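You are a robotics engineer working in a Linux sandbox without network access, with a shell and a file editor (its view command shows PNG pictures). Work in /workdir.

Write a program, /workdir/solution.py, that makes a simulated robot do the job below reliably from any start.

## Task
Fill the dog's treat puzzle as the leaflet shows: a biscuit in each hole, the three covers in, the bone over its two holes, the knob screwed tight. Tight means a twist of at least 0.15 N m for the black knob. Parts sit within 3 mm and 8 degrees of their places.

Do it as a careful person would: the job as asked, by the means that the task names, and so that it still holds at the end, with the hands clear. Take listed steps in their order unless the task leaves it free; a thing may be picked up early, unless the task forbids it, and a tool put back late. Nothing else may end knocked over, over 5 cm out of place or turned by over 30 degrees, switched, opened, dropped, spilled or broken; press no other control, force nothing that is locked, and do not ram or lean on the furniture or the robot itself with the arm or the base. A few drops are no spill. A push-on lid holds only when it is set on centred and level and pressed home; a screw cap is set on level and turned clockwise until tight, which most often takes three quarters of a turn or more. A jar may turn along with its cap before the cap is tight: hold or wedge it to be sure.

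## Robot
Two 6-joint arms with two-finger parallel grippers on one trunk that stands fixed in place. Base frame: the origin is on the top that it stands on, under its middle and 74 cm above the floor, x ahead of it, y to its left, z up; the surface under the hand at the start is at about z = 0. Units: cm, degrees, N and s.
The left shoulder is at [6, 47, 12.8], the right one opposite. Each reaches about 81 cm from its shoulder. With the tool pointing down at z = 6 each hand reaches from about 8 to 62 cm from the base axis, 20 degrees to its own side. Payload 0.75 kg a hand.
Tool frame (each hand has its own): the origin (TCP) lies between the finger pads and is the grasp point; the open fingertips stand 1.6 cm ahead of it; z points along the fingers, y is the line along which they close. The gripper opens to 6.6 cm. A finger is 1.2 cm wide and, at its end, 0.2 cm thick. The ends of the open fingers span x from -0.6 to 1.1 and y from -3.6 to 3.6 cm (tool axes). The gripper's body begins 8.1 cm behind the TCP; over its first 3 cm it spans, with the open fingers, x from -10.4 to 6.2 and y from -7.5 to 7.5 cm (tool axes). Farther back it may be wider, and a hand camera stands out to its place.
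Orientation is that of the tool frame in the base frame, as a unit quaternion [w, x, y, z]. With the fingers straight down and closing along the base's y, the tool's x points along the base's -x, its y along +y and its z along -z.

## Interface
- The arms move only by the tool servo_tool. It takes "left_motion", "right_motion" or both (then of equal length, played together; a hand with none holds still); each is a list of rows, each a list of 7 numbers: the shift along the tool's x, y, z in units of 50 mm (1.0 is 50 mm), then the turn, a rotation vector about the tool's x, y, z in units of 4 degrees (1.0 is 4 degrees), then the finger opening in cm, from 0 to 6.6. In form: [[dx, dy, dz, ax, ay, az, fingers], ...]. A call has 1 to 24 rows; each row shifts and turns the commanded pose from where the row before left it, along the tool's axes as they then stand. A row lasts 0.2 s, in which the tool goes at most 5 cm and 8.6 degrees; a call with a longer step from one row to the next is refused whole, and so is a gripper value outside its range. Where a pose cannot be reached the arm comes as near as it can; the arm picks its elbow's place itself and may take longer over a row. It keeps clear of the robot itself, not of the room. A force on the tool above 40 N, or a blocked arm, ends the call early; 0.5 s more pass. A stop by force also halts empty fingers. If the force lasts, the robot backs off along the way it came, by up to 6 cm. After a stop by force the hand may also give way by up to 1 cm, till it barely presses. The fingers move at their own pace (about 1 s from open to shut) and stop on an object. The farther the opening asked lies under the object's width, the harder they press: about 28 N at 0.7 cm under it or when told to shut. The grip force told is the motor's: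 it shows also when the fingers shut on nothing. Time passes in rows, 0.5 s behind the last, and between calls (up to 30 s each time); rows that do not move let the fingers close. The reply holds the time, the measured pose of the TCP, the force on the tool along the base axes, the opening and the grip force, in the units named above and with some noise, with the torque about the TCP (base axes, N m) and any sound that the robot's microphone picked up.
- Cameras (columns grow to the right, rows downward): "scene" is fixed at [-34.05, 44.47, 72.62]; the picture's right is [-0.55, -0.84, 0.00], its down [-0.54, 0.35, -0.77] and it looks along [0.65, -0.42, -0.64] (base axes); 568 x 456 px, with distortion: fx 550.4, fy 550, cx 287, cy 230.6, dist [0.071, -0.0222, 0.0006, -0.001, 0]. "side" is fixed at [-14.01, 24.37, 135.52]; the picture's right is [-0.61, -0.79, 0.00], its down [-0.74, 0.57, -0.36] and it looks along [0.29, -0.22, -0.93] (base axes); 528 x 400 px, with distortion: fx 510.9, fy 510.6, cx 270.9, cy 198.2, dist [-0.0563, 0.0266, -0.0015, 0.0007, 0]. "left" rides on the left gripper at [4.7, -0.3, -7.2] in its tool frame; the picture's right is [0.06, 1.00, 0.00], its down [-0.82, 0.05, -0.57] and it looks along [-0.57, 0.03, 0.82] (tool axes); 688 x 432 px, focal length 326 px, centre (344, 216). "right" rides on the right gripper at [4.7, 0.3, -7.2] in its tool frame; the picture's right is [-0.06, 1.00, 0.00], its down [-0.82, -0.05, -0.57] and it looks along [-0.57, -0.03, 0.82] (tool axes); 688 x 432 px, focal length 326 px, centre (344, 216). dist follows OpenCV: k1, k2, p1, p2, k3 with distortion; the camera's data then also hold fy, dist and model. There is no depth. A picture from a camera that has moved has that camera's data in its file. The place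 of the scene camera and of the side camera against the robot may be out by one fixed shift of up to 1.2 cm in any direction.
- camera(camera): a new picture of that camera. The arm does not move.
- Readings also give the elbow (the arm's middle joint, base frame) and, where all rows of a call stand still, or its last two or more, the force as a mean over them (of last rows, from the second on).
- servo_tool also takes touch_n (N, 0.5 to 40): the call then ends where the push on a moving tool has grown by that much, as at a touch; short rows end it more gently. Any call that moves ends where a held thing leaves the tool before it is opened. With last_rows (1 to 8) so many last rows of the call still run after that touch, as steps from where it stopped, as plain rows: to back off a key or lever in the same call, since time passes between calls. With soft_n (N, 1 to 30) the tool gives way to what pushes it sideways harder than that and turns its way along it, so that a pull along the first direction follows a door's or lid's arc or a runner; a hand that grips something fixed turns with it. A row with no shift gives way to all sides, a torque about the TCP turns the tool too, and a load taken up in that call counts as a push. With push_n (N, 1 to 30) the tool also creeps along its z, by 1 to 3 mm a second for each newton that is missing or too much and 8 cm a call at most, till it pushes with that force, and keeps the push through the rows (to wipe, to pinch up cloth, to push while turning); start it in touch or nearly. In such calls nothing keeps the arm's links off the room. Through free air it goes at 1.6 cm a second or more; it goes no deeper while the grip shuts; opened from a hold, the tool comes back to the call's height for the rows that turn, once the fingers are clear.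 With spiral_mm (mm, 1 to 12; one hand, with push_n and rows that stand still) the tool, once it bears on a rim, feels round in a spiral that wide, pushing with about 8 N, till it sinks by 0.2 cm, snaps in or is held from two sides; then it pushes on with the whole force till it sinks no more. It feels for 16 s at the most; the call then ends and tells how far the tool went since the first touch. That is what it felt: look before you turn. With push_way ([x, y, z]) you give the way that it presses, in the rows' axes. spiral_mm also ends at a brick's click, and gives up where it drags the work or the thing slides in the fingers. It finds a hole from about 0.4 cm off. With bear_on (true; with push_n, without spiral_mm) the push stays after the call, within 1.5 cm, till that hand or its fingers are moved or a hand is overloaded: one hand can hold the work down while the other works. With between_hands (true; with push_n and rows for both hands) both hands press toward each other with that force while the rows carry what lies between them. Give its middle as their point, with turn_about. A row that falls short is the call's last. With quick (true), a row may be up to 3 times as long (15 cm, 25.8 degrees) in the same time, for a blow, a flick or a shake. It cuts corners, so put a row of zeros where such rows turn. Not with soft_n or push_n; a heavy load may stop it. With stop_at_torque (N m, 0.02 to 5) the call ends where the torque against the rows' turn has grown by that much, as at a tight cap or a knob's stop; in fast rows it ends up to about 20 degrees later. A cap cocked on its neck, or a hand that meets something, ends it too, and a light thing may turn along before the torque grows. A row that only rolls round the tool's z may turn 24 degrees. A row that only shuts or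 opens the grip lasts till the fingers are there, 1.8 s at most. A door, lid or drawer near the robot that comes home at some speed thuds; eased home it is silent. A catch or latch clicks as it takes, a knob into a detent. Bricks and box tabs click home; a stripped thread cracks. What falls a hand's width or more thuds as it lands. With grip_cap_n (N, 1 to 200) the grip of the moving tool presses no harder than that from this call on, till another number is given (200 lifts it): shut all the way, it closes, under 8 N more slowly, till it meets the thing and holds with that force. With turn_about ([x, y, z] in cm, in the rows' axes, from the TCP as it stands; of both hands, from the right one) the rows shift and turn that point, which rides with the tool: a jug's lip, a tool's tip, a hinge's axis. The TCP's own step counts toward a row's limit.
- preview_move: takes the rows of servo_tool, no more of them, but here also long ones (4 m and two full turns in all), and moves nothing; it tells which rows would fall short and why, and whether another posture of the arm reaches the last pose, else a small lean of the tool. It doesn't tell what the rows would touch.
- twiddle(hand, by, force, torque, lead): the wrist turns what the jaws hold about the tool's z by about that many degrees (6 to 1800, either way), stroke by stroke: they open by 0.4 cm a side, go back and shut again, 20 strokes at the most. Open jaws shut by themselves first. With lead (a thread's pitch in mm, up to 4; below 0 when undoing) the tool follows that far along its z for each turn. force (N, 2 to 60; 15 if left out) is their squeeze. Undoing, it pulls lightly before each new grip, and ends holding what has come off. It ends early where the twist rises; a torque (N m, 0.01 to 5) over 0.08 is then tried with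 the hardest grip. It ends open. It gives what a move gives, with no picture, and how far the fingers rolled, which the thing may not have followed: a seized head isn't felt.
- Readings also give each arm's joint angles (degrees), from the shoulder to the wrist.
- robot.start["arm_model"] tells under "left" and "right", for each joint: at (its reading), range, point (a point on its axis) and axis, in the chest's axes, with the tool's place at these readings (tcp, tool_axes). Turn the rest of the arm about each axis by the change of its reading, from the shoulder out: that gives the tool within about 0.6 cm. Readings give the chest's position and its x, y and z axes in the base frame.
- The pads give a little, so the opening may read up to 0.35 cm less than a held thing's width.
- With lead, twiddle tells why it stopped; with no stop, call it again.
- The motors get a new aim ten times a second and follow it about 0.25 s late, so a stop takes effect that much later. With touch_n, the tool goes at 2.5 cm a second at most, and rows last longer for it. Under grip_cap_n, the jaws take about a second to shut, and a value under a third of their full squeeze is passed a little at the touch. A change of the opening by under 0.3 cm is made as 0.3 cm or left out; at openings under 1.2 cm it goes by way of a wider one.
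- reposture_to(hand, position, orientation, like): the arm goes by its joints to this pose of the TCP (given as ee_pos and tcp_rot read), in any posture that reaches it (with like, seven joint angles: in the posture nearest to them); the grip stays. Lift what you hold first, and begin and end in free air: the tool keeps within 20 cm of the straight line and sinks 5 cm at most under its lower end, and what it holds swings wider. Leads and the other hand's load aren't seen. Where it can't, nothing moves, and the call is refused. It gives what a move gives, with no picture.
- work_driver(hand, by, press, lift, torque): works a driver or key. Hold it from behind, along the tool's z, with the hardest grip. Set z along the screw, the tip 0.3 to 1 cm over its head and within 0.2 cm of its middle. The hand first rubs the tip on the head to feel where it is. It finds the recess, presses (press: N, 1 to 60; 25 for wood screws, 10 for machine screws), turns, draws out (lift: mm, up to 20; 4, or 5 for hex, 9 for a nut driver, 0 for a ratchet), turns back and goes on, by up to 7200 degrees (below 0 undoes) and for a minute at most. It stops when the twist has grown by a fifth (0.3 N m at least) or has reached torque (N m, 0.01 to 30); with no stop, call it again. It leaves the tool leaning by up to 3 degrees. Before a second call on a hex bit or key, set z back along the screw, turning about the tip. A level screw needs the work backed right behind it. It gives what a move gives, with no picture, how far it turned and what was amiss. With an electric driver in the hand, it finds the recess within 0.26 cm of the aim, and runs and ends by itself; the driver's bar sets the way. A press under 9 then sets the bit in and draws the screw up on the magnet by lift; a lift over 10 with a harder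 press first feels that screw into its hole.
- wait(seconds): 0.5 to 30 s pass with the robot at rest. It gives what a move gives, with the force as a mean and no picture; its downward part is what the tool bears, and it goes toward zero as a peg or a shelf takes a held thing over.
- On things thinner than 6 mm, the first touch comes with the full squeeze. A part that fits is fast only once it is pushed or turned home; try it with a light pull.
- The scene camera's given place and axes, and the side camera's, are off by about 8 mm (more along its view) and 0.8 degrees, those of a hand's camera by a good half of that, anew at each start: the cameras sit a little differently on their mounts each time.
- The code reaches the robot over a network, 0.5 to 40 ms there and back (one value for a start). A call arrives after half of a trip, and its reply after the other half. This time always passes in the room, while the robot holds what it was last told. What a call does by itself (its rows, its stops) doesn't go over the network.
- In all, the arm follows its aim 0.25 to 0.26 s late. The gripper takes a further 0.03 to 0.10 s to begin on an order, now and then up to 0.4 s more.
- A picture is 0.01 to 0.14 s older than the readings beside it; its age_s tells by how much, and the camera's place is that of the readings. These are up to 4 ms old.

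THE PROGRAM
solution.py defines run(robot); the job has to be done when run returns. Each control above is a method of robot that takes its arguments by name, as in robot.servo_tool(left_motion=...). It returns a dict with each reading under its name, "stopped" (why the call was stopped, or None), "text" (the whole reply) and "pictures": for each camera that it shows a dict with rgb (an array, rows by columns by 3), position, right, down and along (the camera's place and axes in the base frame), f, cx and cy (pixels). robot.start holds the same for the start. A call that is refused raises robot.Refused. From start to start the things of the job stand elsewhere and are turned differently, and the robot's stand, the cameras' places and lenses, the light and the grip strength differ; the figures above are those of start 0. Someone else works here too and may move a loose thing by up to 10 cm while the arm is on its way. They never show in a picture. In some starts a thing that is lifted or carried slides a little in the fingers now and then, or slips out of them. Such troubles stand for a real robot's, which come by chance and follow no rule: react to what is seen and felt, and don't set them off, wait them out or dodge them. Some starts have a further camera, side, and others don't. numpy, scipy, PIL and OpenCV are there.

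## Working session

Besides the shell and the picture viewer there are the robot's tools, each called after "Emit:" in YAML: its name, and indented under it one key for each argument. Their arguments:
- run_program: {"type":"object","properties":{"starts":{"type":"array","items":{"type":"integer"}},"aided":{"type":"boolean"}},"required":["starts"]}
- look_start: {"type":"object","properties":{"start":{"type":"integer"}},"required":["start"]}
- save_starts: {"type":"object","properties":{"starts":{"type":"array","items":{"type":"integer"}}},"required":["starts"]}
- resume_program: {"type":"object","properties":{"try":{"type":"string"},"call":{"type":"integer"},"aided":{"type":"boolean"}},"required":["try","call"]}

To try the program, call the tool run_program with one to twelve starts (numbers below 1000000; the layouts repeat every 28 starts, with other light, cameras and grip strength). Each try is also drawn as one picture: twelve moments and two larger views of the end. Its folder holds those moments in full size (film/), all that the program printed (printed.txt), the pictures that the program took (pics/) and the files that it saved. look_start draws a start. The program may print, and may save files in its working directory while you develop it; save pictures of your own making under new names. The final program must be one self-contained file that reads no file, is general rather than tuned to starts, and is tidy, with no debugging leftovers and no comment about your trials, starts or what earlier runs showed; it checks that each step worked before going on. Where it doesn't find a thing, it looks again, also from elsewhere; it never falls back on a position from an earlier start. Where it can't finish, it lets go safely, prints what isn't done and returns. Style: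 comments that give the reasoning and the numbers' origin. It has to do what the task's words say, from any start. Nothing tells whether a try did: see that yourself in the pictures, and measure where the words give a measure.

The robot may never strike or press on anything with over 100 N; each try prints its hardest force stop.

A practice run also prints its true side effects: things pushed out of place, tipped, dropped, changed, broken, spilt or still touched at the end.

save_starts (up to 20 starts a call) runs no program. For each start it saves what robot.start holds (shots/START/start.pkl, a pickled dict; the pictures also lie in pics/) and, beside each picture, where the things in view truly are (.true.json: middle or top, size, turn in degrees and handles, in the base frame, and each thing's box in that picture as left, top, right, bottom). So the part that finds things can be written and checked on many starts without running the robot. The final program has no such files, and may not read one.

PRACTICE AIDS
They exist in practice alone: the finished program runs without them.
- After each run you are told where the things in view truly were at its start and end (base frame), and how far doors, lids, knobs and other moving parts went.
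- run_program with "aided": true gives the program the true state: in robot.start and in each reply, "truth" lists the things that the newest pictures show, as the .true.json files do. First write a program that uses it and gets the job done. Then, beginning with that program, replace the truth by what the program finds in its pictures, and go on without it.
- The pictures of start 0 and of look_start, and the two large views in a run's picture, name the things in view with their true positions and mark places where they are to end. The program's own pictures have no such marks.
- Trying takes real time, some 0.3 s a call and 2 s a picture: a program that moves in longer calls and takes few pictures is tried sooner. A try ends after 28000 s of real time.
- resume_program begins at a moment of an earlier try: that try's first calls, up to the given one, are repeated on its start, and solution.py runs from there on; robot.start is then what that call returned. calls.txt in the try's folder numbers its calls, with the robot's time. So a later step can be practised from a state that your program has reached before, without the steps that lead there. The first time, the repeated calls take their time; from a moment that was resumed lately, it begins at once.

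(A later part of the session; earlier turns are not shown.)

View /workdir/view/m1.png

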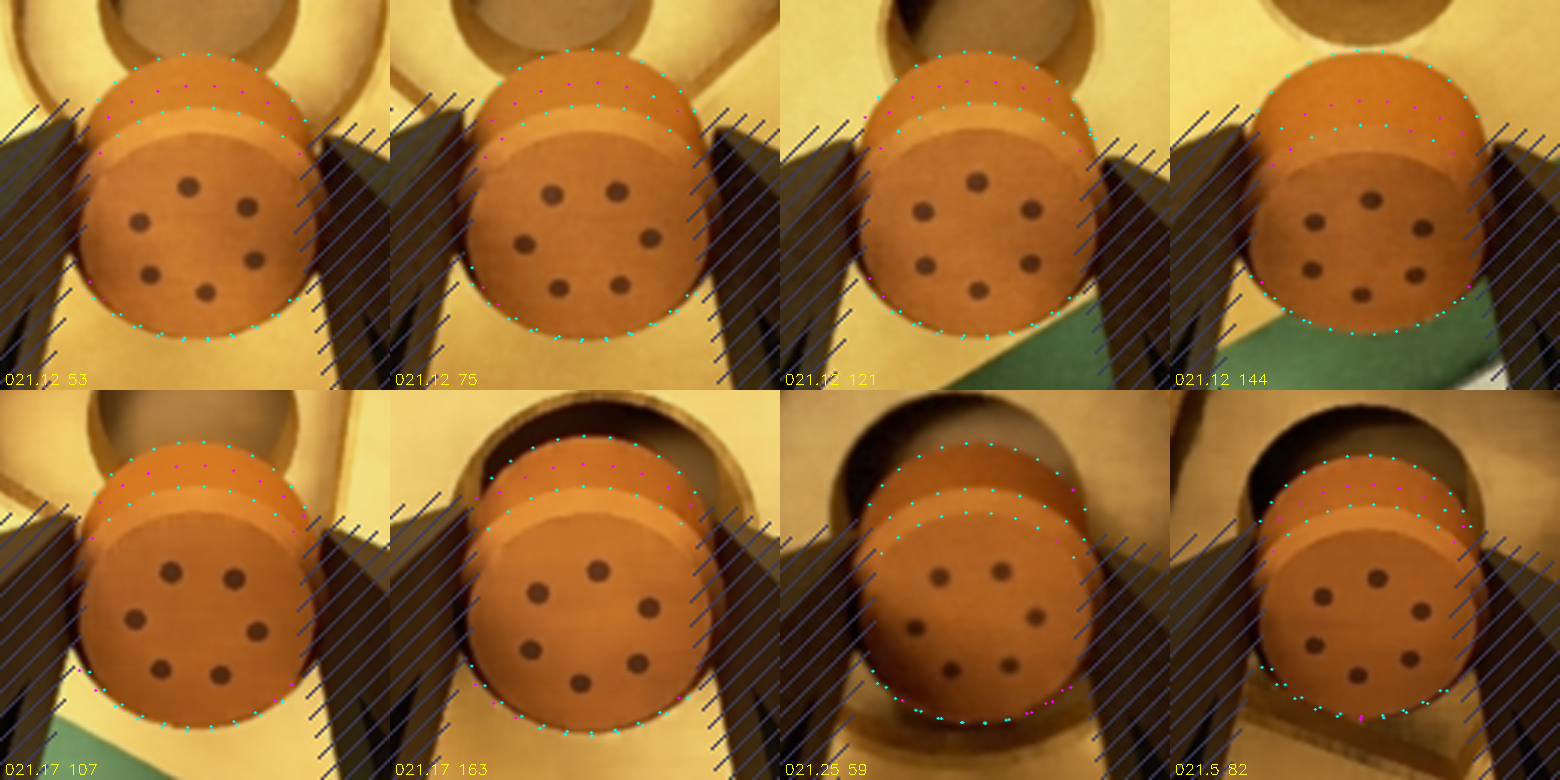

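```bash
cd /workdir/dev/src; wc -l *.py; cat 00_header.py 10_geometry.py 20_shapes.py 25_things.py
```

```text
    12 00_header.py
   166 10_geometry.py
   154 20_shapes.py
   145 25_things.py
   225 30_vision.py
   190 40_arm.py
    92 50_calibration.py
   282 60_scene.py
   268 70_plan.py
   572 80_job.py
  2106 total
"""Fills the dog's treat puzzle: five biscuits, three covers, the bone, and the knob screwed tight.

The parts have about a millimetre of play in their seats, while the arms' readings are off by
several. So the program
 1. calibrates both arms and their hand cameras on pictures of the board and of the fingers,
 2. finds each part by fitting the edges of its known shape to a picture, afresh before each grip,
 3. measures the held part and the board in one picture, and sets the part in by short shifts,
    feeling for the rim,
 4. screws the knob down stroke by stroke, until the wrist reads well over the asked twist.
Each step is checked in a picture. One that went wrong is tried afresh from what can be seen then.
"""

import collections
import copy
import functools
import itertools

import cv2
import numpy as np
from numpy.linalg import inv, norm
from scipy.optimize import least_squares
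from scipy.spatial.transform import Rotation

# ---------------------------------------------------------------------------
# Rigid motions. Lengths are in cm and angles in degrees throughout.
# ---------------------------------------------------------------------------

UP = np.array([0.0, 0.0, 1.0])


def rot_x(angle):
    c, s = np.cos(np.radians(angle)), np.sin(np.radians(angle))
    return np.array([[1, 0, 0], [0, c, -s], [0, s, c]])


def rot_y(angle):
    c, s = np.cos(np.radians(angle)), np.sin(np.radians(angle))
    return np.array([[c, 0, s], [0, 1, 0], [-s, 0, c]])


def rot_z(angle):
    c, s = np.cos(np.radians(angle)), np.sin(np.radians(angle))
    return np.array([[c, -s, 0], [s, c, 0], [0, 0, 1]])


def rot_from_vector(vector):
    return cv2.Rodrigues(np.radians(np.asarray(vector, float)))[0]


def vector_from_rot(rot):
    return np.degrees(Rotation.from_matrix(rot).as_rotvec())


def pose(rot=np.eye(3), place=(0, 0, 0)):
    result = np.eye(4)
    result[:3, :3], result[:3, 3] = rot, place
    return result


def upright(x, y, z=0.0, yaw=0.0):
    return pose(rot_z(yaw), (x, y, z))


def moved(frame, shift):
    """The pose shifted along the base axes."""
    return pose(frame[:3, :3], frame[:3, 3] + shift)


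def carry(frame, points):
    return np.asarray(points) @ frame[:3, :3].T + frame[:3, 3]


def nudged(frame, step):
    """The pose after a step (shift, rotation vector) in its own axes."""
    return frame @ pose(rot_from_vector(step[3:]), step[:3])


def step_between(first, second):
    change = inv(first) @ second
    return np.r_[change[:3, 3], vector_from_rot(change[:3, :3])]


def yaw_of(frame):
    return np.degrees(np.arctan2(frame[1, 0] - frame[0, 1], frame[0, 0] + frame[1, 1]))


def lean_of(frame):
    return np.degrees(np.arccos(np.clip(frame[2, 2], -1, 1)))


def levelled(frame):
    return upright(*frame[:3, 3], yaw_of(frame))


def pivoted(frame, rot, point):
    """The pose turned about a point; rot and point are in the axes that the pose is given in."""
    return pose(rot, point - rot @ point) @ frame


def wrap(angle, period=360.0):
    return (angle + period / 2) % period - period / 2


def apart(first, second):
    """Distance of two poses, seen from above."""
    return norm(first[:2, 3] - second[:2, 3])


def ramp(value, low, high):
    return np.clip((value - low) / (high - low), 0, 1)


def unit(vectors):
    return vectors / (norm(vectors, axis=-1, keepdims=True) + 1e-12)


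# ---------------------------------------------------------------------------
# The arms. Link lengths and joint ranges are those of robot.start["arm_model"].
# ---------------------------------------------------------------------------

SHOULDER = {"left": np.array([6.0, 47.0, 12.8]), "right": np.array([6.0, -47.0, 12.8])}
UPPER_ARM = np.array([5.95, 0.0, 30.0])
FOREARM = 30.0
WRIST_TO_TCP = 19.97
JOINT_LOW = np.array([-175.0, -104.0, 2.0, -175.0, -105.0, -175.0])
JOINT_HIGH = np.array([175.0, 70.0, 178.0, 175.0, 126.0, 175.0])


def arm_chain(side, q):
    """Elbow, wrist and tool pose at the joint angles q."""
    upper = rot_z(q[0]) @ rot_y(q[1])
    fore = upper @ rot_y(q[2])
    tool = fore @ rot_z(q[3]) @ rot_y(q[4]) @ rot_z(q[5])
    elbow = SHOULDER[side] + upper @ UPPER_ARM
    wrist = elbow + FOREARM * fore[:, 2]
    return elbow, wrist, pose(tool, wrist + WRIST_TO_TCP * tool[:, 2])


def forward(side, q):
    return arm_chain(side, q)[2]


def point_rates(side, q, point=(0, 0, 0)):
    """How far a point of the tool goes for a degree of each joint (3 x 6)."""
    here = carry(forward(side, q), point)
    return np.array([carry(forward(side, q + change), point) - here for change in 0.01 * np.eye(6)]).T / 0.01


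def backward(side, tool):
    """Joint angles (elbow up) for a tool pose, or None where it is out of reach."""
    wrist = tool[:3, 3] - WRIST_TO_TCP * tool[:3, 2] - SHOULDER[side]
    upper, crank = norm(UPPER_ARM), np.arctan2(UPPER_ARM[0], UPPER_ARM[2])
    cosine = (wrist @ wrist - upper**2 - FOREARM**2) / (2 * upper * FOREARM)
    if abs(cosine) > 1:
        return None
    bend = np.arccos(cosine)
    pitch = np.arctan2(norm(wrist[:2]), wrist[2])
    pitch -= np.arctan2(FOREARM * np.sin(bend), upper + FOREARM * cosine)
    q = np.degrees([np.arctan2(wrist[1], wrist[0]), pitch - crank, bend + crank])
    rest = (rot_z(q[0]) @ rot_y(q[1] + q[2])).T @ tool[:3, :3]
    hand = [np.arctan2(rest[1, 2], rest[0, 2]), np.arccos(np.clip(rest[2, 2], -1, 1)),
            np.arctan2(rest[2, 1], -rest[2, 0])]
    return np.r_[q, np.degrees(hand)]


def hand_pose(place, yaw, tilt=0.0):
    """Fingers down and closing level; tilt swings them forward, towards the heading yaw."""
    return pose(rot_z(yaw) @ rot_y(180 - tilt), place)


def nearest_side(place):
    return "left" if place[1] > 0 else "right"


def heading(side, place):
    """The yaw at which the hand faces away from its shoulder."""
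    away = np.asarray(place)[:2] - SHOULDER[side][:2]
    return np.degrees(np.arctan2(away[1], away[0]))
# ---------------------------------------------------------------------------
# Shapes of the things, as the edges that a camera sees of them. The sizes were
# measured in close-up pictures. A part's origin is the middle of its underside.
# ---------------------------------------------------------------------------


def circle(radius, centre=(0, 0), count=36):
    turn = np.linspace(0, 2 * np.pi, count, endpoint=False)
    return np.c_[np.cos(turn), np.sin(turn)] * radius + centre


def rectangle(half_x, half_y):
    return np.array([[1, 1], [-1, 1], [-1, -1], [1, -1]]) * (half_x, half_y)


def blunt_triangle(to_side, to_corner):
    """Equilateral with cut corners, one of which points along +y."""
    half = (2 * to_side - to_corner) / np.sqrt(3)
    corner = np.array([[half, to_corner], [-half, to_corner]])
    return np.vstack([corner @ rot_z(turn)[:2, :2].T for turn in (0, 120, 240)])


def along_loop(loop, count):
    """Evenly spread points of an anticlockwise loop, and the outward normals there."""
    sides = np.roll(loop, -1, 0) - loop
    starts = np.r_[0, np.cumsum(norm(sides, axis=1))]
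    way = (np.arange(count) + 0.5) / count * starts[-1]
    side = np.searchsorted(starts, way) - 1
    along = unit(sides)[side]
    return loop[side] + along * (way - starts[side])[:, None], along[:, ::-1] * (1, -1)


def at_height(flat, height):
    return np.c_[flat, np.full(len(flat), height)]


class Shape:
    """Convex solids, and points on their edges and on marks on their faces.

    Each point knows the two faces that meet there. Where just one of them faces
    the camera it lies on the outline, at which the solid's colour ends. Where
    both do it lies on a crease, which shows as a step in shading.
    """

    def __init__(self):
        self.solids, self.colours, self.samples = [], [], {}

    def _add(self, colour, point, along, out, faces, crease=False, mark=False):
        if colour not in self.colours:
            self.colours.append(colour)
        count = len(point)
        new = dict(point=point, along=along, out=out,
                   first=np.broadcast_to(faces[0], (count, 3)),
                   second=np.broadcast_to(faces[1], (count, 3)),
                   colour=np.full(count, self.colours.index(colour)),
                   crease=np.full(count, crease), mark=np.full(count, mark),
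                   solid=np.full(count, len(self.solids) - 1))
        self.samples = {key: np.concatenate([self.samples.get(key, value[:0]), value])
                        for key, value in new.items()}

    def solid(self, colour, loop, profile, count, creases=()):
        """A prism on the loop; profile lists (inset, height) from the bottom up."""
        sides = unit(np.roll(loop, -1, 0) - loop)[:, ::-1] * (1, -1)
        before = np.roll(sides, 1, 0)
        mitre = (sides + before) / (1 + (sides * before).sum(1))[:, None]
        rings = [at_height(loop - inset * mitre, height) for inset, height in profile]
        slopes = unit(np.diff(np.array(profile, float), axis=0))[:, ::-1]
        slopes = np.vstack([(0, -1), slopes, (0, 1)])

        def face(outward, level):
            return at_height(outward * slopes[level, 0], slopes[level, 1])

        normals = np.vstack([face(sides, level) for level in range(len(slopes))])
        limits = (normals * np.vstack(rings[:1] + rings)).sum(1)
        distinct = slice(len(loop) - 1, 1 - len(loop))  # the two end faces come once per side
        self.solids.append((normals[distinct], limits[distinct], np.vstack(rings)))
        if colour is None:
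            return self
        for level, ring in enumerate(rings):
            flat, outward = along_loop(ring[:, :2], count)
            faces = face(outward, level), face(outward, level + 1)
            self._add(colour, at_height(flat, ring[0, 2]), at_height(outward[:, ::-1] * (-1, 1), 0),
                      faces[0] + faces[1], faces, crease=level in creases)
        for level in range(1, len(rings)):
            rise = rings[level] - rings[level - 1]
            faces = face(sides, level), face(before, level)
            for share in (0.25, 0.5, 0.75) if rise[0, 2] > 0.5 else ():
                self._add(colour, rings[level - 1] + share * rise, unit(rise), faces[0] + faces[1], faces)
        return self

    def mark(self, loop, height, count, cone=0.0):
        """A dark patch or hole on an upper face; with a cone it shows from steeply above only."""
        flat, outward = along_loop(loop, count)
        faces = at_height(outward * cone, 1), at_height(-outward * cone, 1)
        self._add("dark", at_height(flat, height), at_height(outward[:, ::-1] * (-1, 1), 0),
                  at_height(outward, 0), faces, mark=True)
        return self

    def finger_edge(self, start, end, out, count):
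        """An edge of a finger, which the hand's camera always sees from behind."""
        points = np.linspace(start, end, count + 4)[2:-2]
        self._add("finger", points, np.tile(unit(end - start), (count, 1)), np.tile(out, (count, 1)),
                  (-UP, -UP), mark=True)
        return self

    def above(self, height):
        """The shape without the edges under a height, which are hidden while it sits in a hole."""
        upper = copy.copy(self)
        upper.samples = {key: value[self.samples["point"][:, 2] > height] for key, value in self.samples.items()}
        return upper

    def joined(self, other, placed):
        """This shape and another, which stands at a pose in this one's frame, as one."""
        whole, added = Shape(), dict(other.samples)
        whole.colours = self.colours + other.colours
        whole.solids = self.solids + [(*planes, corners)
                                      for planes, corners in zip(other.planes_at(placed), other.corners_at(placed))]
        added.update({key: added[key] @ placed[:3, :3].T for key in ("along", "out", "first", "second")},
                     point=carry(placed, added["point"]), colour=added["colour"] + len(self.colours),
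                     solid=added["solid"] + len(self.solids))
        whole.samples = {key: np.concatenate([value, added[key]]) for key, value in self.samples.items()}
        return whole

    def corners_at(self, placed):
        return [carry(placed, corners) for _, _, corners in self.solids]

    def planes_at(self, placed, margin=0.0):
        """Each solid, grown by the margin, as the half-spaces normals @ point < limits."""
        turned = [(normals @ placed[:3, :3].T, limits) for normals, limits, _ in self.solids]
        return [(normals, limits + normals @ placed[:3, 3] + margin) for normals, limits in turned]

    def corners(self):
        return np.vstack([solid[2] for solid in self.solids])

    def seen_from(self, eye):
        """The samples that show from the eye, which is given in the shape's frame."""
        samples = self.samples
        rays = eye - samples["point"]
        first, second = ((rays * samples[key]).sum(1) > 0 for key in ("first", "second"))
        shows = np.where(first & second, samples["crease"] | samples["mark"],
                         (first != second) & ~samples["mark"])
        for number, (normals, limits, _) in enumerate(self.solids):
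            index = np.flatnonzero(shows & (samples["solid"] != number))
            # A ray is inside a convex solid between its last entry and its first exit;
            # 0.05 cm of margin also drops points that merely touch another solid.
            depth = limits + 0.05 - samples["point"][index] @ normals.T
            rate = rays[index] @ normals.T
            cross = depth / np.where(abs(rate) < 1e-9, 1e-9, rate)
            enter = np.where(rate < -1e-9, cross, 0).max(1, initial=0)
            leave = np.where(rate >= -1e-9, cross, 1).min(1, initial=1)
            shows[index[enter < leave]] = False
        seen = {key: samples[key][shows] for key in ("point", "along", "out", "colour", "mark")}
        seen["crease"] = (first & second & samples["crease"])[shows]
        return seen
FIRM = 200  # as a cap on the grip force: none, which leaves about 28 N


class Kind:
    """A sort of loose part and how it is gripped.

    colour: the map in which it is looked for. period: the turn after which it looks and fits the
    same (0 if round). width: what the fingers close on. tips: how high over its underside the
    fingertips end. squeeze: the grip force in N.
    """

    def __init__(self, name, shape, colour, period, width, tips, squeeze):
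        self.name, self.shape, self.colour, self.period = name, shape, colour, period
        self.width, self.tips, self.squeeze = width, tips, squeeze
        self.height = shape.corners()[:, 2].max()
        self.radius = norm(shape.corners()[:, :2], axis=1).max()
        self.footprint = cv2.contourArea(cv2.convexHull(shape.corners()[:, :2].astype(np.float32)))

    def lowest(self, placed):
        return carry(placed, self.shape.corners())[:, 2].min()

    def likenesses(self):
        """The turns that leave the part as it is; for a round one, every 10 degrees."""
        return np.arange(0, 360, self.period or 10)


def cover_kind(name, colour, plate, period):
    """A bevelled plate with a wooden handle; the fingers take the handle's 2.1 cm head."""
    shape = Shape().solid(colour, plate, [(0.08, 0), (0, 0.08), (0, 0.8), (0.1, 0.9)], 48, creases=(2,))
    shape.solid(None, circle(0.6, count=12), [(0, 0.9), (0, 1.92)], 0)
    shape.solid("wood", circle(1.05), [(0, 1.92), (0, 3.1), (0.3, 3.4)], 24, creases=(1, 2))
    return Kind(name, shape, colour, period, width=2.1, tips=1.7, squeeze=FIRM)


def bone_shape():
    shape = Shape().solid("white", rectangle(6.4, 1.8), [(0, 0), (0, 1.6)], 90, creases=(1,))
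    shape.mark(circle(0.63), 1.6, 20)
    for lobe in rectangle(6.4, 1.2):
        shape.solid("white", circle(1.5, lobe, 24), [(0, 0), (0, 1.6)], 20, creases=(1,))
    return shape


def knob_shape():
    shape = Shape().solid(None, circle(1.2, count=18), [(0, 0), (0, 0.67)], 0)
    return shape.solid("black", circle(1.59), [(0, 0.67), (0, 1.78), (0.29, 2.1)], 36, creases=(1, 2))


def biscuit_shape():
    profile = [(0.13, 0), (0, 0.13), (0, 1.31), (0.13, 1.5)]
    return Shape().solid("biscuit", circle(1.2), profile, 32, creases=(2, 3))


# A biscuit is held by its upper part, as there is no room for fingers beside it in a hole.
BISCUIT = Kind("biscuit", biscuit_shape(), "biscuit", 0, width=2.4, tips=0.65, squeeze=12)
ROUND_COVER = cover_kind("round cover", "red", circle(2.6), 0)
SQUARE_COVER = cover_kind("square cover", "blue", rectangle(2.4, 2.4), 90)
TRIANGLE_COVER = cover_kind("triangle cover", "green", blunt_triangle(2.0, 2.95), 120)
BONE = Kind("bone", bone_shape(), "white", 180, width=3.6, tips=0.5, squeeze=FIRM)
KNOB = Kind("knob", knob_shape(), "black", 0, width=3.2, tips=0.75, squeeze=FIRM)
KINDS = (ROUND_COVER, SQUARE_COVER, TRIANGLE_COVER, BONE, KNOB, BISCUIT)

# The board's frame has its origin in the middle of the top face, x along its length and y
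# towards the stud. Holes and recesses have a 0.15 cm chamfer.
BOARD_HALF = np.array([14.5, 9.5])
BOARD_TOP = 3.5
RECESS_DEPTH = 0.8
HOLE_DEPTH = 2.45
PLAIN_HOLES = ((-4.8, 5.0), (4.8, 5.0))
STUD = (0.0, 5.0)
STUD_HEIGHT = 2.9
THREAD_START = 2.33  # the knob slides down to here
PITCH = 0.125  # an M8 thread
RECESSES = {ROUND_COVER: ((-9.2, -4.2), circle(2.7)),
            SQUARE_COVER: ((0.0, -4.2), rectangle(2.5, 2.5)),
            TRIANGLE_COVER: ((9.2, -4.8), blunt_triangle(2.1, 3.05))}


def board_shape():
    quarters = [circle(1.8, corner, 16)[np.arange(4 * k, 4 * k + 5) % 16]
                for k, corner in enumerate(rectangle(*BOARD_HALF - 1.8))]
    shape = Shape().solid("wood", np.vstack(quarters), [(0, -3.2), (0, 0)], 130, creases=(1,))
    for hole in PLAIN_HOLES:
        shape.mark(circle(1.5, hole), -0.15, 28)
    for centre, outline in RECESSES.values():
        shape.mark(outline + centre, -0.15, 32).mark(circle(1.5, centre), -RECESS_DEPTH, 24, cone=1.0)
    for sign in (-1, 1):  # the two printed paws
        paw = upright(11.2 * sign, 4.95, 0, -20 * sign)
        blots = [(circle(1) * (0.68, 0.62), 12)]
        blots += [(circle(1) * (0.28, 0.37) + toe, 6)
                  for toe in ((0.42, 1.47), (-0.42, 1.47), (1.07, 0.81), (-1.07, 0.81))]
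        for loop, count in blots:
            shape.mark(carry(paw, at_height(loop, 0))[:, :2], 0, count)
    return shape.solid(None, circle(0.57, STUD, 10), [(0, 0), (0, STUD_HEIGHT)], 0)


BOARD = board_shape()

# The leaflet is an A3 sheet on a stand. Its frame lies on the table under the middle of the
# sheet's lower edge, with x pointing away from the reader; the sheet leans back by 27 degrees.
SHEET = Shape().solid("white", rectangle(14.85, 21.0), [(0, -0.05), (0, 0)], 120)
SHEET_IN_LEAFLET = pose(rot_y(-63), rot_y(-63) @ (14.85, 0, 0))
LEAFLET = Shape().solid(None, np.array([[0, 0], [19.3, 0], [13.5, 26.5]]), [(0, -21), (0, 21)], 0)
LEAFLET_UPRIGHT = pose(rot_x(90))

# The fingers in the tool frame, as the hand cameras show them: (x, y beyond the gap, z).
FINGER_OUTLINE = np.array([[1.72, 2.16, -2.7], [0.82, 0.18, 1.79], [0.82, 0.0, 1.79],
                           [-0.17, 0.0, 1.79], [-1.9, 0.48, -3.0]])
FINGER_HULL = np.array([[0.82, 0.0, 1.79], [-0.17, 0.0, 1.79], [0.82, 0.2, 1.79], [-0.17, 0.2, 1.79],
                        [1.0, 0.6, 0.85], [-0.5, 0.6, 0.85], [1.2, 1.0, -0.1], [-0.85, 1.0, -0.1],
                        [1.4, 1.4, -1.0], [-1.2, 1.4, -1.0], [1.8, 2.3, -3.0], [-1.9, 2.3, -3.0],
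                        [2.3, 3.6, -5.0], [-2.6, 3.6, -5.0]])
PAD = np.array([0.3, 0.0, 1.39])  # middle of the grip, 0.4 cm behind the fingertips
OPEN = 6.6


def both_fingers(points, gap):
    return [(points + (0, gap / 2, 0)) * (1, sign, 1) for sign in (1, -1)]


def finger_shape(gap):
    shape = Shape()
    for sign, (back, outer, near, far, root) in zip((1, -1), both_fingers(FINGER_OUTLINE, gap)):
        shape.finger_edge(0.6 * back + 0.4 * outer, outer, (0, sign, 1), 14)
        shape.finger_edge(near, far, (0, -sign, 0), 6).finger_edge(far, root, (0, -sign, 0), 16)
    return shape


def finger_screens(gap):
    """Two convex pieces per finger that cover what it hides, out to the picture's border."""
    inner = np.array([[-2.98, 0.78, -6.0]])
    wedge = np.vstack([FINGER_OUTLINE, inner])
    flank = np.vstack([FINGER_OUTLINE[:1], inner, FINGER_OUTLINE[:1] + (0, 9, 0), inner + (0, 9, 0)])
    return both_fingers(wedge, gap) + both_fingers(flank, gap)


def gripper_body():
    """Points on the gripper's body, as the robot's description gives it, and on the wrist.
    The robot itself keeps the ends of the fingers' rail 3 cm farther off than that."""
    rim = along_loop(rectangle(8.3, 7.5) + (-2.1, 0), 20)[0]
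    rim = np.vstack([rim, rectangle(8.3, 7.5) + (-2.1, 0), rectangle(4, 4), rectangle(2.5, 10.5)])
    wrist = [at_height(circle(5.0, count=8), z) for z in (-17, -21, -25)]
    return np.vstack([at_height(rim, -8.1), at_height(rim, -13.0)] + wrist)


GRIPPER_BODY = gripper_body()
```

```bash
cd /workdir/dev/src; cat 30_vision.py 40_arm.py
```

```text
# ---------------------------------------------------------------------------
# Pictures, and fitting a shape's pose to the edges in one.
# ---------------------------------------------------------------------------


def colour_maps(rgb):
    """For each material how much each pixel looks like it, from 0 to 1.

    The logs of red and of blue over green change little with light and shade. Typical
    (red, blue): table (-0.3, -0.5), wood (0.2, -0.8), biscuit (0.7, -1.2), covers (1.8, -0.6),
    (-0.7, 0.6) and (-1.0, -1.2), bone and knob (0, -0.1). Faces that are lit by the board turn
    towards its colour, and wood in the shade reddens, though less than a biscuit as dark.
    """
    log = np.log(rgb + 8)
    red, blue, bright = log[..., 0] - log[..., 1], log[..., 2] - log[..., 1], rgb.max(2)
    dark = -1.2 * np.log(rgb[..., :2].mean(2) + 15)
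    warm = ramp(-blue, 0.25, 0.45)
    off_table = ramp(red, -0.22, -0.08)
    return {
        "dark": dark,
        "finger": np.minimum(dark, -1.2 * np.log(50)),  # without the edges between a finger's own faces
        "table": ramp(-red, 0.05, 0.18) * ramp(-blue, 0.05, 0.2),
        "wood": ramp(red, -0.15, 0.12) * warm * ramp(-red, -1.1, -0.7),
        "biscuit": ramp(red + 0.0015 * bright, 0.68, 0.88) * warm * ramp(-red, -1.5, -1.1),
        "red": ramp(red + 0.25 * blue, 0.6, 1.0),
        "blue": 0.5 * ramp(blue, -0.42, -0.1) + 0.5 * ramp(blue - 0.5 * red, 0.1, 0.55),
        "green": ramp(-red - 0.6 * blue, 0.7, 1.1) * ramp(-blue, 0.2, 0.5),
        "white": off_table * ramp(blue, -0.6, -0.38) * ramp(-red, -0.4, -0.25) * ramp(bright, 60, 130),
        "black": np.maximum(ramp(-bright, -50, -25), off_table * ramp(-red, -0.7, -0.5) * ramp(-bright, -125, -75)),
    }


def white_balance(picture):
    """Gains that take a camera's colour cast out, going by the green of the table."""
    log = np.log(cv2.GaussianBlur(picture["rgb"].astype(np.float32), (0, 0), 1) + 8)
    red, blue = log[..., 0] - log[..., 1], log[..., 2] - log[..., 1]
    green = (red < -0.08) & (red > -0.7) & (blue < -0.15) & (log[..., 1] > 4)
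    if green.mean() < 0.03:
        return np.ones(3, np.float32)
    return np.exp([-0.29 - np.median(red[green]), 0, -0.47 - np.median(blue[green])]).astype(np.float32)


def pick_pixels(image, pixels):
    pixels = pixels.astype(np.float32)
    return cv2.remap(image, pixels[..., 0], pixels[..., 1], cv2.INTER_LINEAR, borderValue=0)


class View:
    """A picture of a hand camera. `free` is 1 where nothing is known to be in the way."""

    def __init__(self, picture, camera, balance):
        rgb = cv2.GaussianBlur(picture["rgb"] * balance, (0, 0), 0.7)
        self.maps = colour_maps(rgb)
        self.shade = np.sqrt(rgb + 2)  # evens out the contrast of dark and of light things
        self.camera = camera
        self.focal = picture["f"]
        self.centre = np.array([picture["cx"], picture["cy"]]) - 0.5
        self.free = np.ones(rgb.shape[:2], np.float32)

    def pixels(self, points):
        """Pixels of points that are given in the camera's frame."""
        return points[..., :2] / np.maximum(points[..., 2:], 0.3) * self.focal + self.centre

    def project(self, points):
        return self.pixels(carry(inv(self.camera), points))

    def on_plane(self, pixels, height):
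        rays = at_height((pixels - self.centre) / self.focal, 1) @ self.camera[:3, :3].T
        eye = self.camera[:3, 3]
        return eye + rays * ((height - eye[2]) / np.minimum(rays[:, 2:], -1e-3))

    def hiding(self, solids, margin=2):
        """The same view with the convex solids (corners in the base frame) masked out."""
        other = copy.copy(self)
        other.free = self.free.copy()
        for corners in solids:
            local = carry(inv(self.camera), corners)
            if local[:, 2].max() > 0.3:
                outline = cv2.convexHull(np.round(self.pixels(local)).astype(np.int32))
                cv2.fillConvexPoly(other.free, outline, 0)
                cv2.polylines(other.free, [outline], True, 0, 2 * margin + 1)
        return other


def project_edges(view, shape, placed):
    """The shape's visible edge points, with their pixels and outward normals in the picture."""
    relative = inv(view.camera) @ placed
    edges = shape.seen_from(inv(relative)[:3, 3])
    local = carry(relative, edges["point"])
    pixel = view.pixels(local)
    along = unit(view.pixels(local + 0.01 * edges["along"] @ relative[:3, :3].T) - pixel)
    out = view.pixels(local + 0.01 * edges["out"] @ relative[:3, :3].T) - pixel
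    normal = along[:, ::-1] * (1, -1)
    edges.update(pixel=pixel, normal=normal * np.where((normal * out).sum(1) < 0, -1, 1)[:, None])
    in_view = (local[:, 2] > 1) & (abs(pixel - view.centre) < view.centre - 2).all(1)
    return {key: value[in_view] for key, value in edges.items()}


def edge_strength(view, shape, edges, offsets):
    """Along each normal, at offsets half a pixel apart: how much it looks like that edge."""
    offsets = offsets[0] + 0.5 * np.arange(-3, len(offsets) + 3)
    line = edges["pixel"][:, None] + offsets[:, None] * edges["normal"][:, None]
    aside = (edges["normal"][:, ::-1] * (1, -1))[:, None]
    lines = np.concatenate([line - aside, line, line + aside])

    def profile(image):
        values = pick_pixels(image, lines)
        return values.reshape(3, len(line), *values.shape[1:]).mean(0)

    colour = np.choose(edges["colour"][:, None], [profile(view.maps[name]) for name in shape.colours])
    shade, free = profile(view.shade), pick_pixels(view.free, line) > 0.99
    slope = norm(shade[:, 4:-2] - shade[:, 2:-4], axis=2)
    inside, outside = colour[:, :-6], colour[:, 6:]
    # A crease, or an outline before a like colour, shows by the step in shading alone.
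    by_shading = np.where(edges["crease"], 1.0, np.where(edges["mark"], 0.0, 0.4))[:, None]
    strength = by_shading * ramp(slope, 0.1, 0.8) * np.minimum(inside, outside) + np.maximum(inside - outside, 0)
    free = free[:, :-6] & free[:, 6:]
    return np.clip(strength, 0, 1) * free, slope, free


def find_edges(view, shape, placed, reach):
    """Looks for each edge point within reach (pixels) of where it is expected."""
    edges = project_edges(view, shape, placed)
    if len(edges["pixel"]) < 8:
        return None
    offsets = np.arange(-reach - 2, reach + 2.1, 0.5)
    strength, slope, free = edge_strength(view, shape, edges, offsets)
    rows = np.arange(len(slope))
    best = 4 + np.argmax((strength * np.exp(-0.6 * (offsets / reach) ** 2))[:, 4:-4], 1)
    # Colour tells which edge it is, but the steepest shading tells best just where.
    window = best[:, None] + np.arange(-3, 4)
    peak = window[rows, np.argmax(slope[rows[:, None], window], 1)]
    before, top, after = (slope[rows, peak + k] for k in (-1, 0, 1))
    fine = np.clip(0.5 * (before - after) / np.minimum(before - 2 * top + after, -1e-6), -0.5, 0.5)
    edges["found"] = edges["pixel"] + (offsets[peak] + 0.5 * fine)[:, None] * edges["normal"]
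    edges["hit"] = strength[rows, best] > 0.2
    return {key: value[free[:, len(offsets) // 2]] for key, value in edges.items()}


class Fit:
    """A pose, the share and number of edge points that agree, and the information matrix."""

    def __init__(self, placed, score=0.0, count=0, information=None):
        self.pose, self.score, self.count, self.information = placed, score, count, information


def fit_shape(view, shape, expected, spread, start=None, reaches=(6, 4, 2, 2), axes=None):
    """Robust least squares on the edges. spread: how far (shift, turn) the pose may be from the
    expected one, in its own axes or in the given ones."""
    into_axes = np.eye(6) if axes is None else np.kron(np.eye(2), axes.T @ expected[:3, :3])
    prior = into_axes.T @ np.diag(1 / np.square(spread)) @ into_axes
    placed = expected if start is None else start
    for reach in reaches:
        edges = find_edges(view, shape, placed, reach)
        if edges is None or edges["hit"].sum() < 8:
            return Fit(placed)
        point, normal, found = (edges[key][edges["hit"]] for key in ("point", "normal", "found"))
        for width in np.maximum(reach * np.array([0.8, 0.5, 0.35]), 0.9):
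            relative = inv(view.camera) @ placed
            local = carry(relative, point)
            miss = ((found - view.pixels(local)) * normal).sum(1)
            pull = np.c_[normal, -(normal * local[:, :2]).sum(1) / local[:, 2]] * view.focal / local[:, 2:]
            pull = pull @ relative[:3, :3]
            rate = np.c_[pull, np.radians(np.cross(point, pull))]
            # Neighbouring points err alike, so each counts as if it were good to 1.5 pixels.
            weight = 1 / (1 + (miss / width) ** 2) ** 2 / 1.5**2
            information = rate.T @ (rate * weight[:, None])
            wanted = rate.T @ (weight * miss) - prior @ step_between(expected, placed)
            placed = nudged(placed, np.linalg.solve(information + prior, wanted))
    count = int((abs(miss) < 1.2).sum())
    return Fit(placed, count / len(edges["hit"]), count, information)


def match_poses(view, shape, poses, radius):
    """Slides the outline of each pose over the picture by up to radius (cm); best ones first."""
    ranked = []
    for placed in poses:
        edges = project_edges(view, shape, placed)
        outline = ~edges["crease"] & ~edges["mark"]
        if outline.sum() < 8:
            continue
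        keep = np.flatnonzero(outline)[:: 1 + outline.sum() // 60]
        pixel, normal, colour = (edges[key][keep] for key in ("pixel", "normal", "colour"))
        depth = carry(inv(view.camera), placed[:3, 3])[2]
        steps = np.linspace(-radius, radius, 2 * int(np.ceil(radius / max(0.13, 2 * depth / view.focal))) + 1)
        shifts = np.stack(np.meshgrid(steps, steps), -1).reshape(-1, 2)
        total = np.zeros(len(shifts))
        for number in np.unique(colour):
            at = pixel[colour == number] + shifts[:, None] * view.focal / depth
            gap = max(2.0, 0.12 * view.focal / depth) * normal[colour == number]
            image = view.maps[shape.colours[number]]
            drop = pick_pixels(image, at - gap) - pick_pixels(image, at + gap)
            total += (drop * pick_pixels(view.free, at)).sum(1)
        shift = view.camera[:3, :2] @ shifts[np.argmax(total)]
        ranked.append((total.max() / len(keep), moved(placed, shift)))
    return [placed for _, placed in sorted(ranked, key=lambda entry: -entry[0])]


def find_board(view, spread):
    """Looks for the board anywhere in the picture; None if it is not there."""
    cell = 0.5
    xs, ys = np.arange(-25, 85, cell), np.arange(-75, 75, cell)
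    ground = at_height(np.stack(np.meshgrid(xs, ys), -1).reshape(-1, 2), BOARD_TOP)
    pixels = view.project(ground).reshape(len(ys), len(xs), 2)
    wood, free = pick_pixels(view.maps["wood"], pixels), pick_pixels(view.free, pixels)
    if (wood * free).sum() * cell**2 < 30:
        return None
    # Seen from straight above, wood should fill the outline and end there, and holes be dark.
    light = -pick_pixels(view.maps["dark"], pixels)
    bright = ramp(light - np.percentile(light[wood * free > 0.5], 70), -0.9, -0.3)
    plan = (wood * (0.4 + 0.6 * bright) - 0.45) * free
    template = np.zeros((88, 88), np.float32)
    template[19:69, 9:79] = -1
    template[25:63, 15:73] = 1
    for x, y in PLAIN_HOLES + tuple(centre for centre, _ in RECESSES.values()):
        cv2.circle(template, (round(43.5 + x / cell), round(43.5 + y / cell)), 3, -2, -1)
    peaks = []
    for yaw in range(0, 360, 6):
        turned = cv2.warpAffine(template, cv2.getRotationMatrix2D((43.5, 43.5), -yaw, 1), (88, 88))
        _, height, _, (column, row) = cv2.minMaxLoc(cv2.matchTemplate(plan, turned, cv2.TM_CCORR))
        peaks.append((height, upright(xs[column] + 43.5 * cell, ys[row] + 43.5 * cell, BOARD_TOP, yaw)))
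    fits = [fit_shape(view, BOARD, placed, spread, reaches=(14, 12, 9, 6, 4, 2, 2))
            for _, placed in sorted(peaks, key=lambda peak: -peak[0])[:8]]
    best = max(fits, key=lambda fit: fit.count * fit.score)
    return best if best.score > 0.7 and best.count > 110 else None
# ---------------------------------------------------------------------------
# Moving an arm exactly, although its joints are soft and their readings are off.
# ---------------------------------------------------------------------------


class Setback(Exception):
    """A step did not work out; it is tried afresh from what can be seen then."""


class Stuck(Exception):
    """The job cannot be finished."""


def camera_pose(picture):
    left, _, right = np.linalg.svd(np.c_[picture["right"], picture["down"], picture["along"]])
    return pose(left @ right, picture["position"])


def steps_between(first, second, length=3.0, turn=6.0):
    """Poses on the straight way, the second included; 3 cm and 6 degrees fit in a row."""
    step = step_between(first, second)
    count = int(np.ceil(max(norm(step[:3]) / length, norm(step[3:]) / turn, 1e-6)))
    return [nudged(first, step * k / count) for k in range(1, count)] + [second]


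class Arm:
    """One arm. Poses given to and by it are true ones: calibration is applied inside.

    A joint only follows once its aim is ahead by more than its friction band, so its lag
    (aim less reading) is middle + PLAY or middle - PLAY after moving up or down. The middle
    depends on the load and is kept up to date from every move.
    """

    # Half widths of the bands in degrees, a little under those of slow sweeps to and fro:
    # falling short is put right by the next step, while overshooting would hunt.
    PLAY = np.array([0.24, 0.7, 0.45, 0.1, 0.1, 0.25])

    def __init__(self, robot, side):
        self.robot, self.side = robot, side
        self.offsets = np.zeros(6)
        self.middle = np.zeros(6)
        self.opening = OPEN
        self._read(robot.start)
        self.aim = self.read_pose
        self.given_mount = inv(self.read_pose) @ camera_pose(robot.start["pictures"][side])
        self.mount = self.given_mount
        self.balance = white_balance(robot.start["pictures"][side])

    def _read(self, reply):
        w, x, y, z = reply[self.side + "_tcp_rot"]
        self.read_pose = pose(Rotation.from_quat([x, y, z, w]).as_matrix(), reply[self.side + "_ee_pos"])
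        # The joints are read to 0.1 degrees, the left arm's mirrored; the TCP's place to 0.1 mm.
        sign = -1 if self.side == "left" else 1
        q = np.delete(reply[self.side + "_joint angles"], 2) * np.array([sign, 1, 1, sign, 1, sign])
        rates = point_rates(self.side, q)
        miss = self.read_pose[:3, 3] - forward(self.side, q)[:3, 3]
        self.q = q + rates.T @ np.linalg.solve(rates @ rates.T + 0.04 * np.eye(3), miss)
        self.force = np.array(reply[self.side + "_force"])
        self.gap = reply[self.side + "_finger_gap"]
        self.torque = np.array(reply[self.side + "_wrist_torque"])

    @property
    def tool(self):
        return forward(self.side, self.q + self.offsets)

    def joints_for(self, tool):
        """The readings at which the hand truly has this pose; None if that is out of reach."""
        q = backward(self.side, tool)
        if q is None:
            return None
        q = q - self.offsets
        # The elbow is straight at 11 degrees; close to that the arm gets inexact.
        return q if q[2] > 24 and q[4] > 12 and (q > JOINT_LOW + 5).all() and (q < JOINT_HIGH - 5).all() else None

    def play(self, aims, rest=0, learn=True, **options):
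        """Sends the aims (poses as the motors read them) as rows, and then rest still rows.
        learn: the load on the joints is a lasting one, so that their lag is worth keeping."""
        rows, last = [], self.aim
        for aim in aims:
            for between in steps_between(last, aim, 4.8, 8.2):
                step = step_between(last, between)
                rows.append((between, [*map(float, step / (5, 5, 5, 4, 4, 4)), self.opening]))
                last = between
        rows += [(last, [0.0] * 6 + [self.opening])] * rest
        before = self.q
        for first in range(0, len(rows), 24):
            chunk = rows[first:first + 24]
            try:
                reply = self.robot.servo_tool(**{self.side + "_motion": [row for _, row in chunk]}, **options)
            except self.robot.Refused as refusal:
                raise Setback(f"the {self.side} arm refused to move: {refusal}") from None
            self.aim = chunk[-1][0]
            if self.took(reply):
                return reply
        if learn:
            self._learn_lag(before)
        return reply

    def took(self, reply):
        """Takes in a reply. True if the call ended early: the robot then aims where it stands."""
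        self._read(reply)
        early = bool(reply["stopped"]) or "out of reach" in reply["text"] or "now the measured" in reply["text"]
        if early:
            self.aim = self.read_pose
        return early

    def _learn_lag(self, before):
        aimed = backward(self.side, self.aim)
        if aimed is None:
            return
        lag, change = aimed - self.q, self.q - before
        edge = lag - np.sign(change) * self.PLAY
        middle = np.where((abs(change) > 0.25) & (self.PLAY > 0.2), edge, self.middle)
        self.middle = np.clip(np.clip(middle, lag - self.PLAY, lag + self.PLAY), -2, 2)

    def _must(self, aims, rest=0, **options):
        """True if all was played, False after a stop at the asked torque; other stops are setbacks."""
        last = aims[-1] if aims else self.aim
        reply = self.play(aims, rest, **options)
        if "torque grew" in (reply["stopped"] or ""):
            return False
        if reply["stopped"] or self.aim is not last:
            raise Setback(f"the {self.side} arm was stopped: {reply['stopped'] or 'out of reach'}")
        return True

    def follow(self, tools, rest=0, **options):
        """Goes through true poses, each joint aimed ahead by its lag."""
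        aims, q = [], self.q
        for tool in tools:
            goal = self.joints_for(tool)
            if goal is None:
                raise Setback(f"a pose is out of the {self.side} arm's reach")
            aims.append(forward(self.side, goal + self.middle + self.PLAY * np.clip((goal - q) / 0.3, -1, 1)))
            q = goal
        return self._must(aims, rest, **options)

    def straight(self, tool, length=2.0, rest=0):
        self.follow(steps_between(self.tool, tool, length), rest)

    def shift_to(self, *places):
        """Takes the TCP through places by shifts alone: rows that turn add about 1 mm of scatter."""
        aim, q, aims, goals = self.aim, self.q, [], [self.tool[:3, 3]]
        for place in places:
            goals += list(np.linspace(goals[-1], place, int(np.ceil(norm(place - goals[-1]) / 0.6 + 1e-6)) + 1)[1:])
        for goal in goals[1:]:
            for _ in range(80):  # the aim is drawn on, by half steps, until the joints would have followed
                aimed = backward(self.side, aim)
                if aimed is None:
                    raise Setback(f"a place is out of the {self.side} arm's reach")
                after = np.clip(q, aimed - self.middle - self.PLAY, aimed - self.middle + self.PLAY)
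                short = goal - forward(self.side, after + self.offsets)[:3, 3]
                if norm(short) < 0.01:
                    break
                aim = moved(aim, 0.5 * short)
            aims.append(aim)
            q = after
        self._must(aims)

    def settle(self, place, sideways=0.06, upward=0.1, point=(0, 0, 0), tries=7):
        """Shifts until the point of the tool is at the place. False if it does not get there."""
        for attempt in range(tries + 1):
            short = place - carry(self.tool, point)
            if norm(short[:2]) < sideways and abs(short[2]) < upward:
                return True
            if attempt < tries:
                self.shift_to(self.tool[:3, 3] + short)
        return False

    def fingers(self, opening, squeeze=None):
        self.opening = float(opening)
        self._must([], 2, learn=False, **({} if squeeze is None else {"grip_cap_n": float(squeeze)}))

    def look(self):
        """The arm is at rest, so its last readings hold. The camera's place as given with the
        picture is not used: it is off by a shift that does not turn with the hand."""
        return Shot(self, self.robot.camera(camera=self.side)["pictures"][self.side], self.q, self.gap)


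class Shot:
    """A picture with the readings that go with it, to be viewed under the latest calibration."""

    def __init__(self, arm, picture, q, gap):
        self.arm, self.picture, self.q, self.gap = arm, picture, q, gap

    def tool(self):
        return forward(self.arm.side, self.q + self.arm.offsets)

    def view(self):
        view = View(self.picture, self.tool() @ self.arm.mount, self.arm.balance)
        return view.hiding([carry(self.tool(), screen) for screen in finger_screens(self.gap)], margin=3)
```

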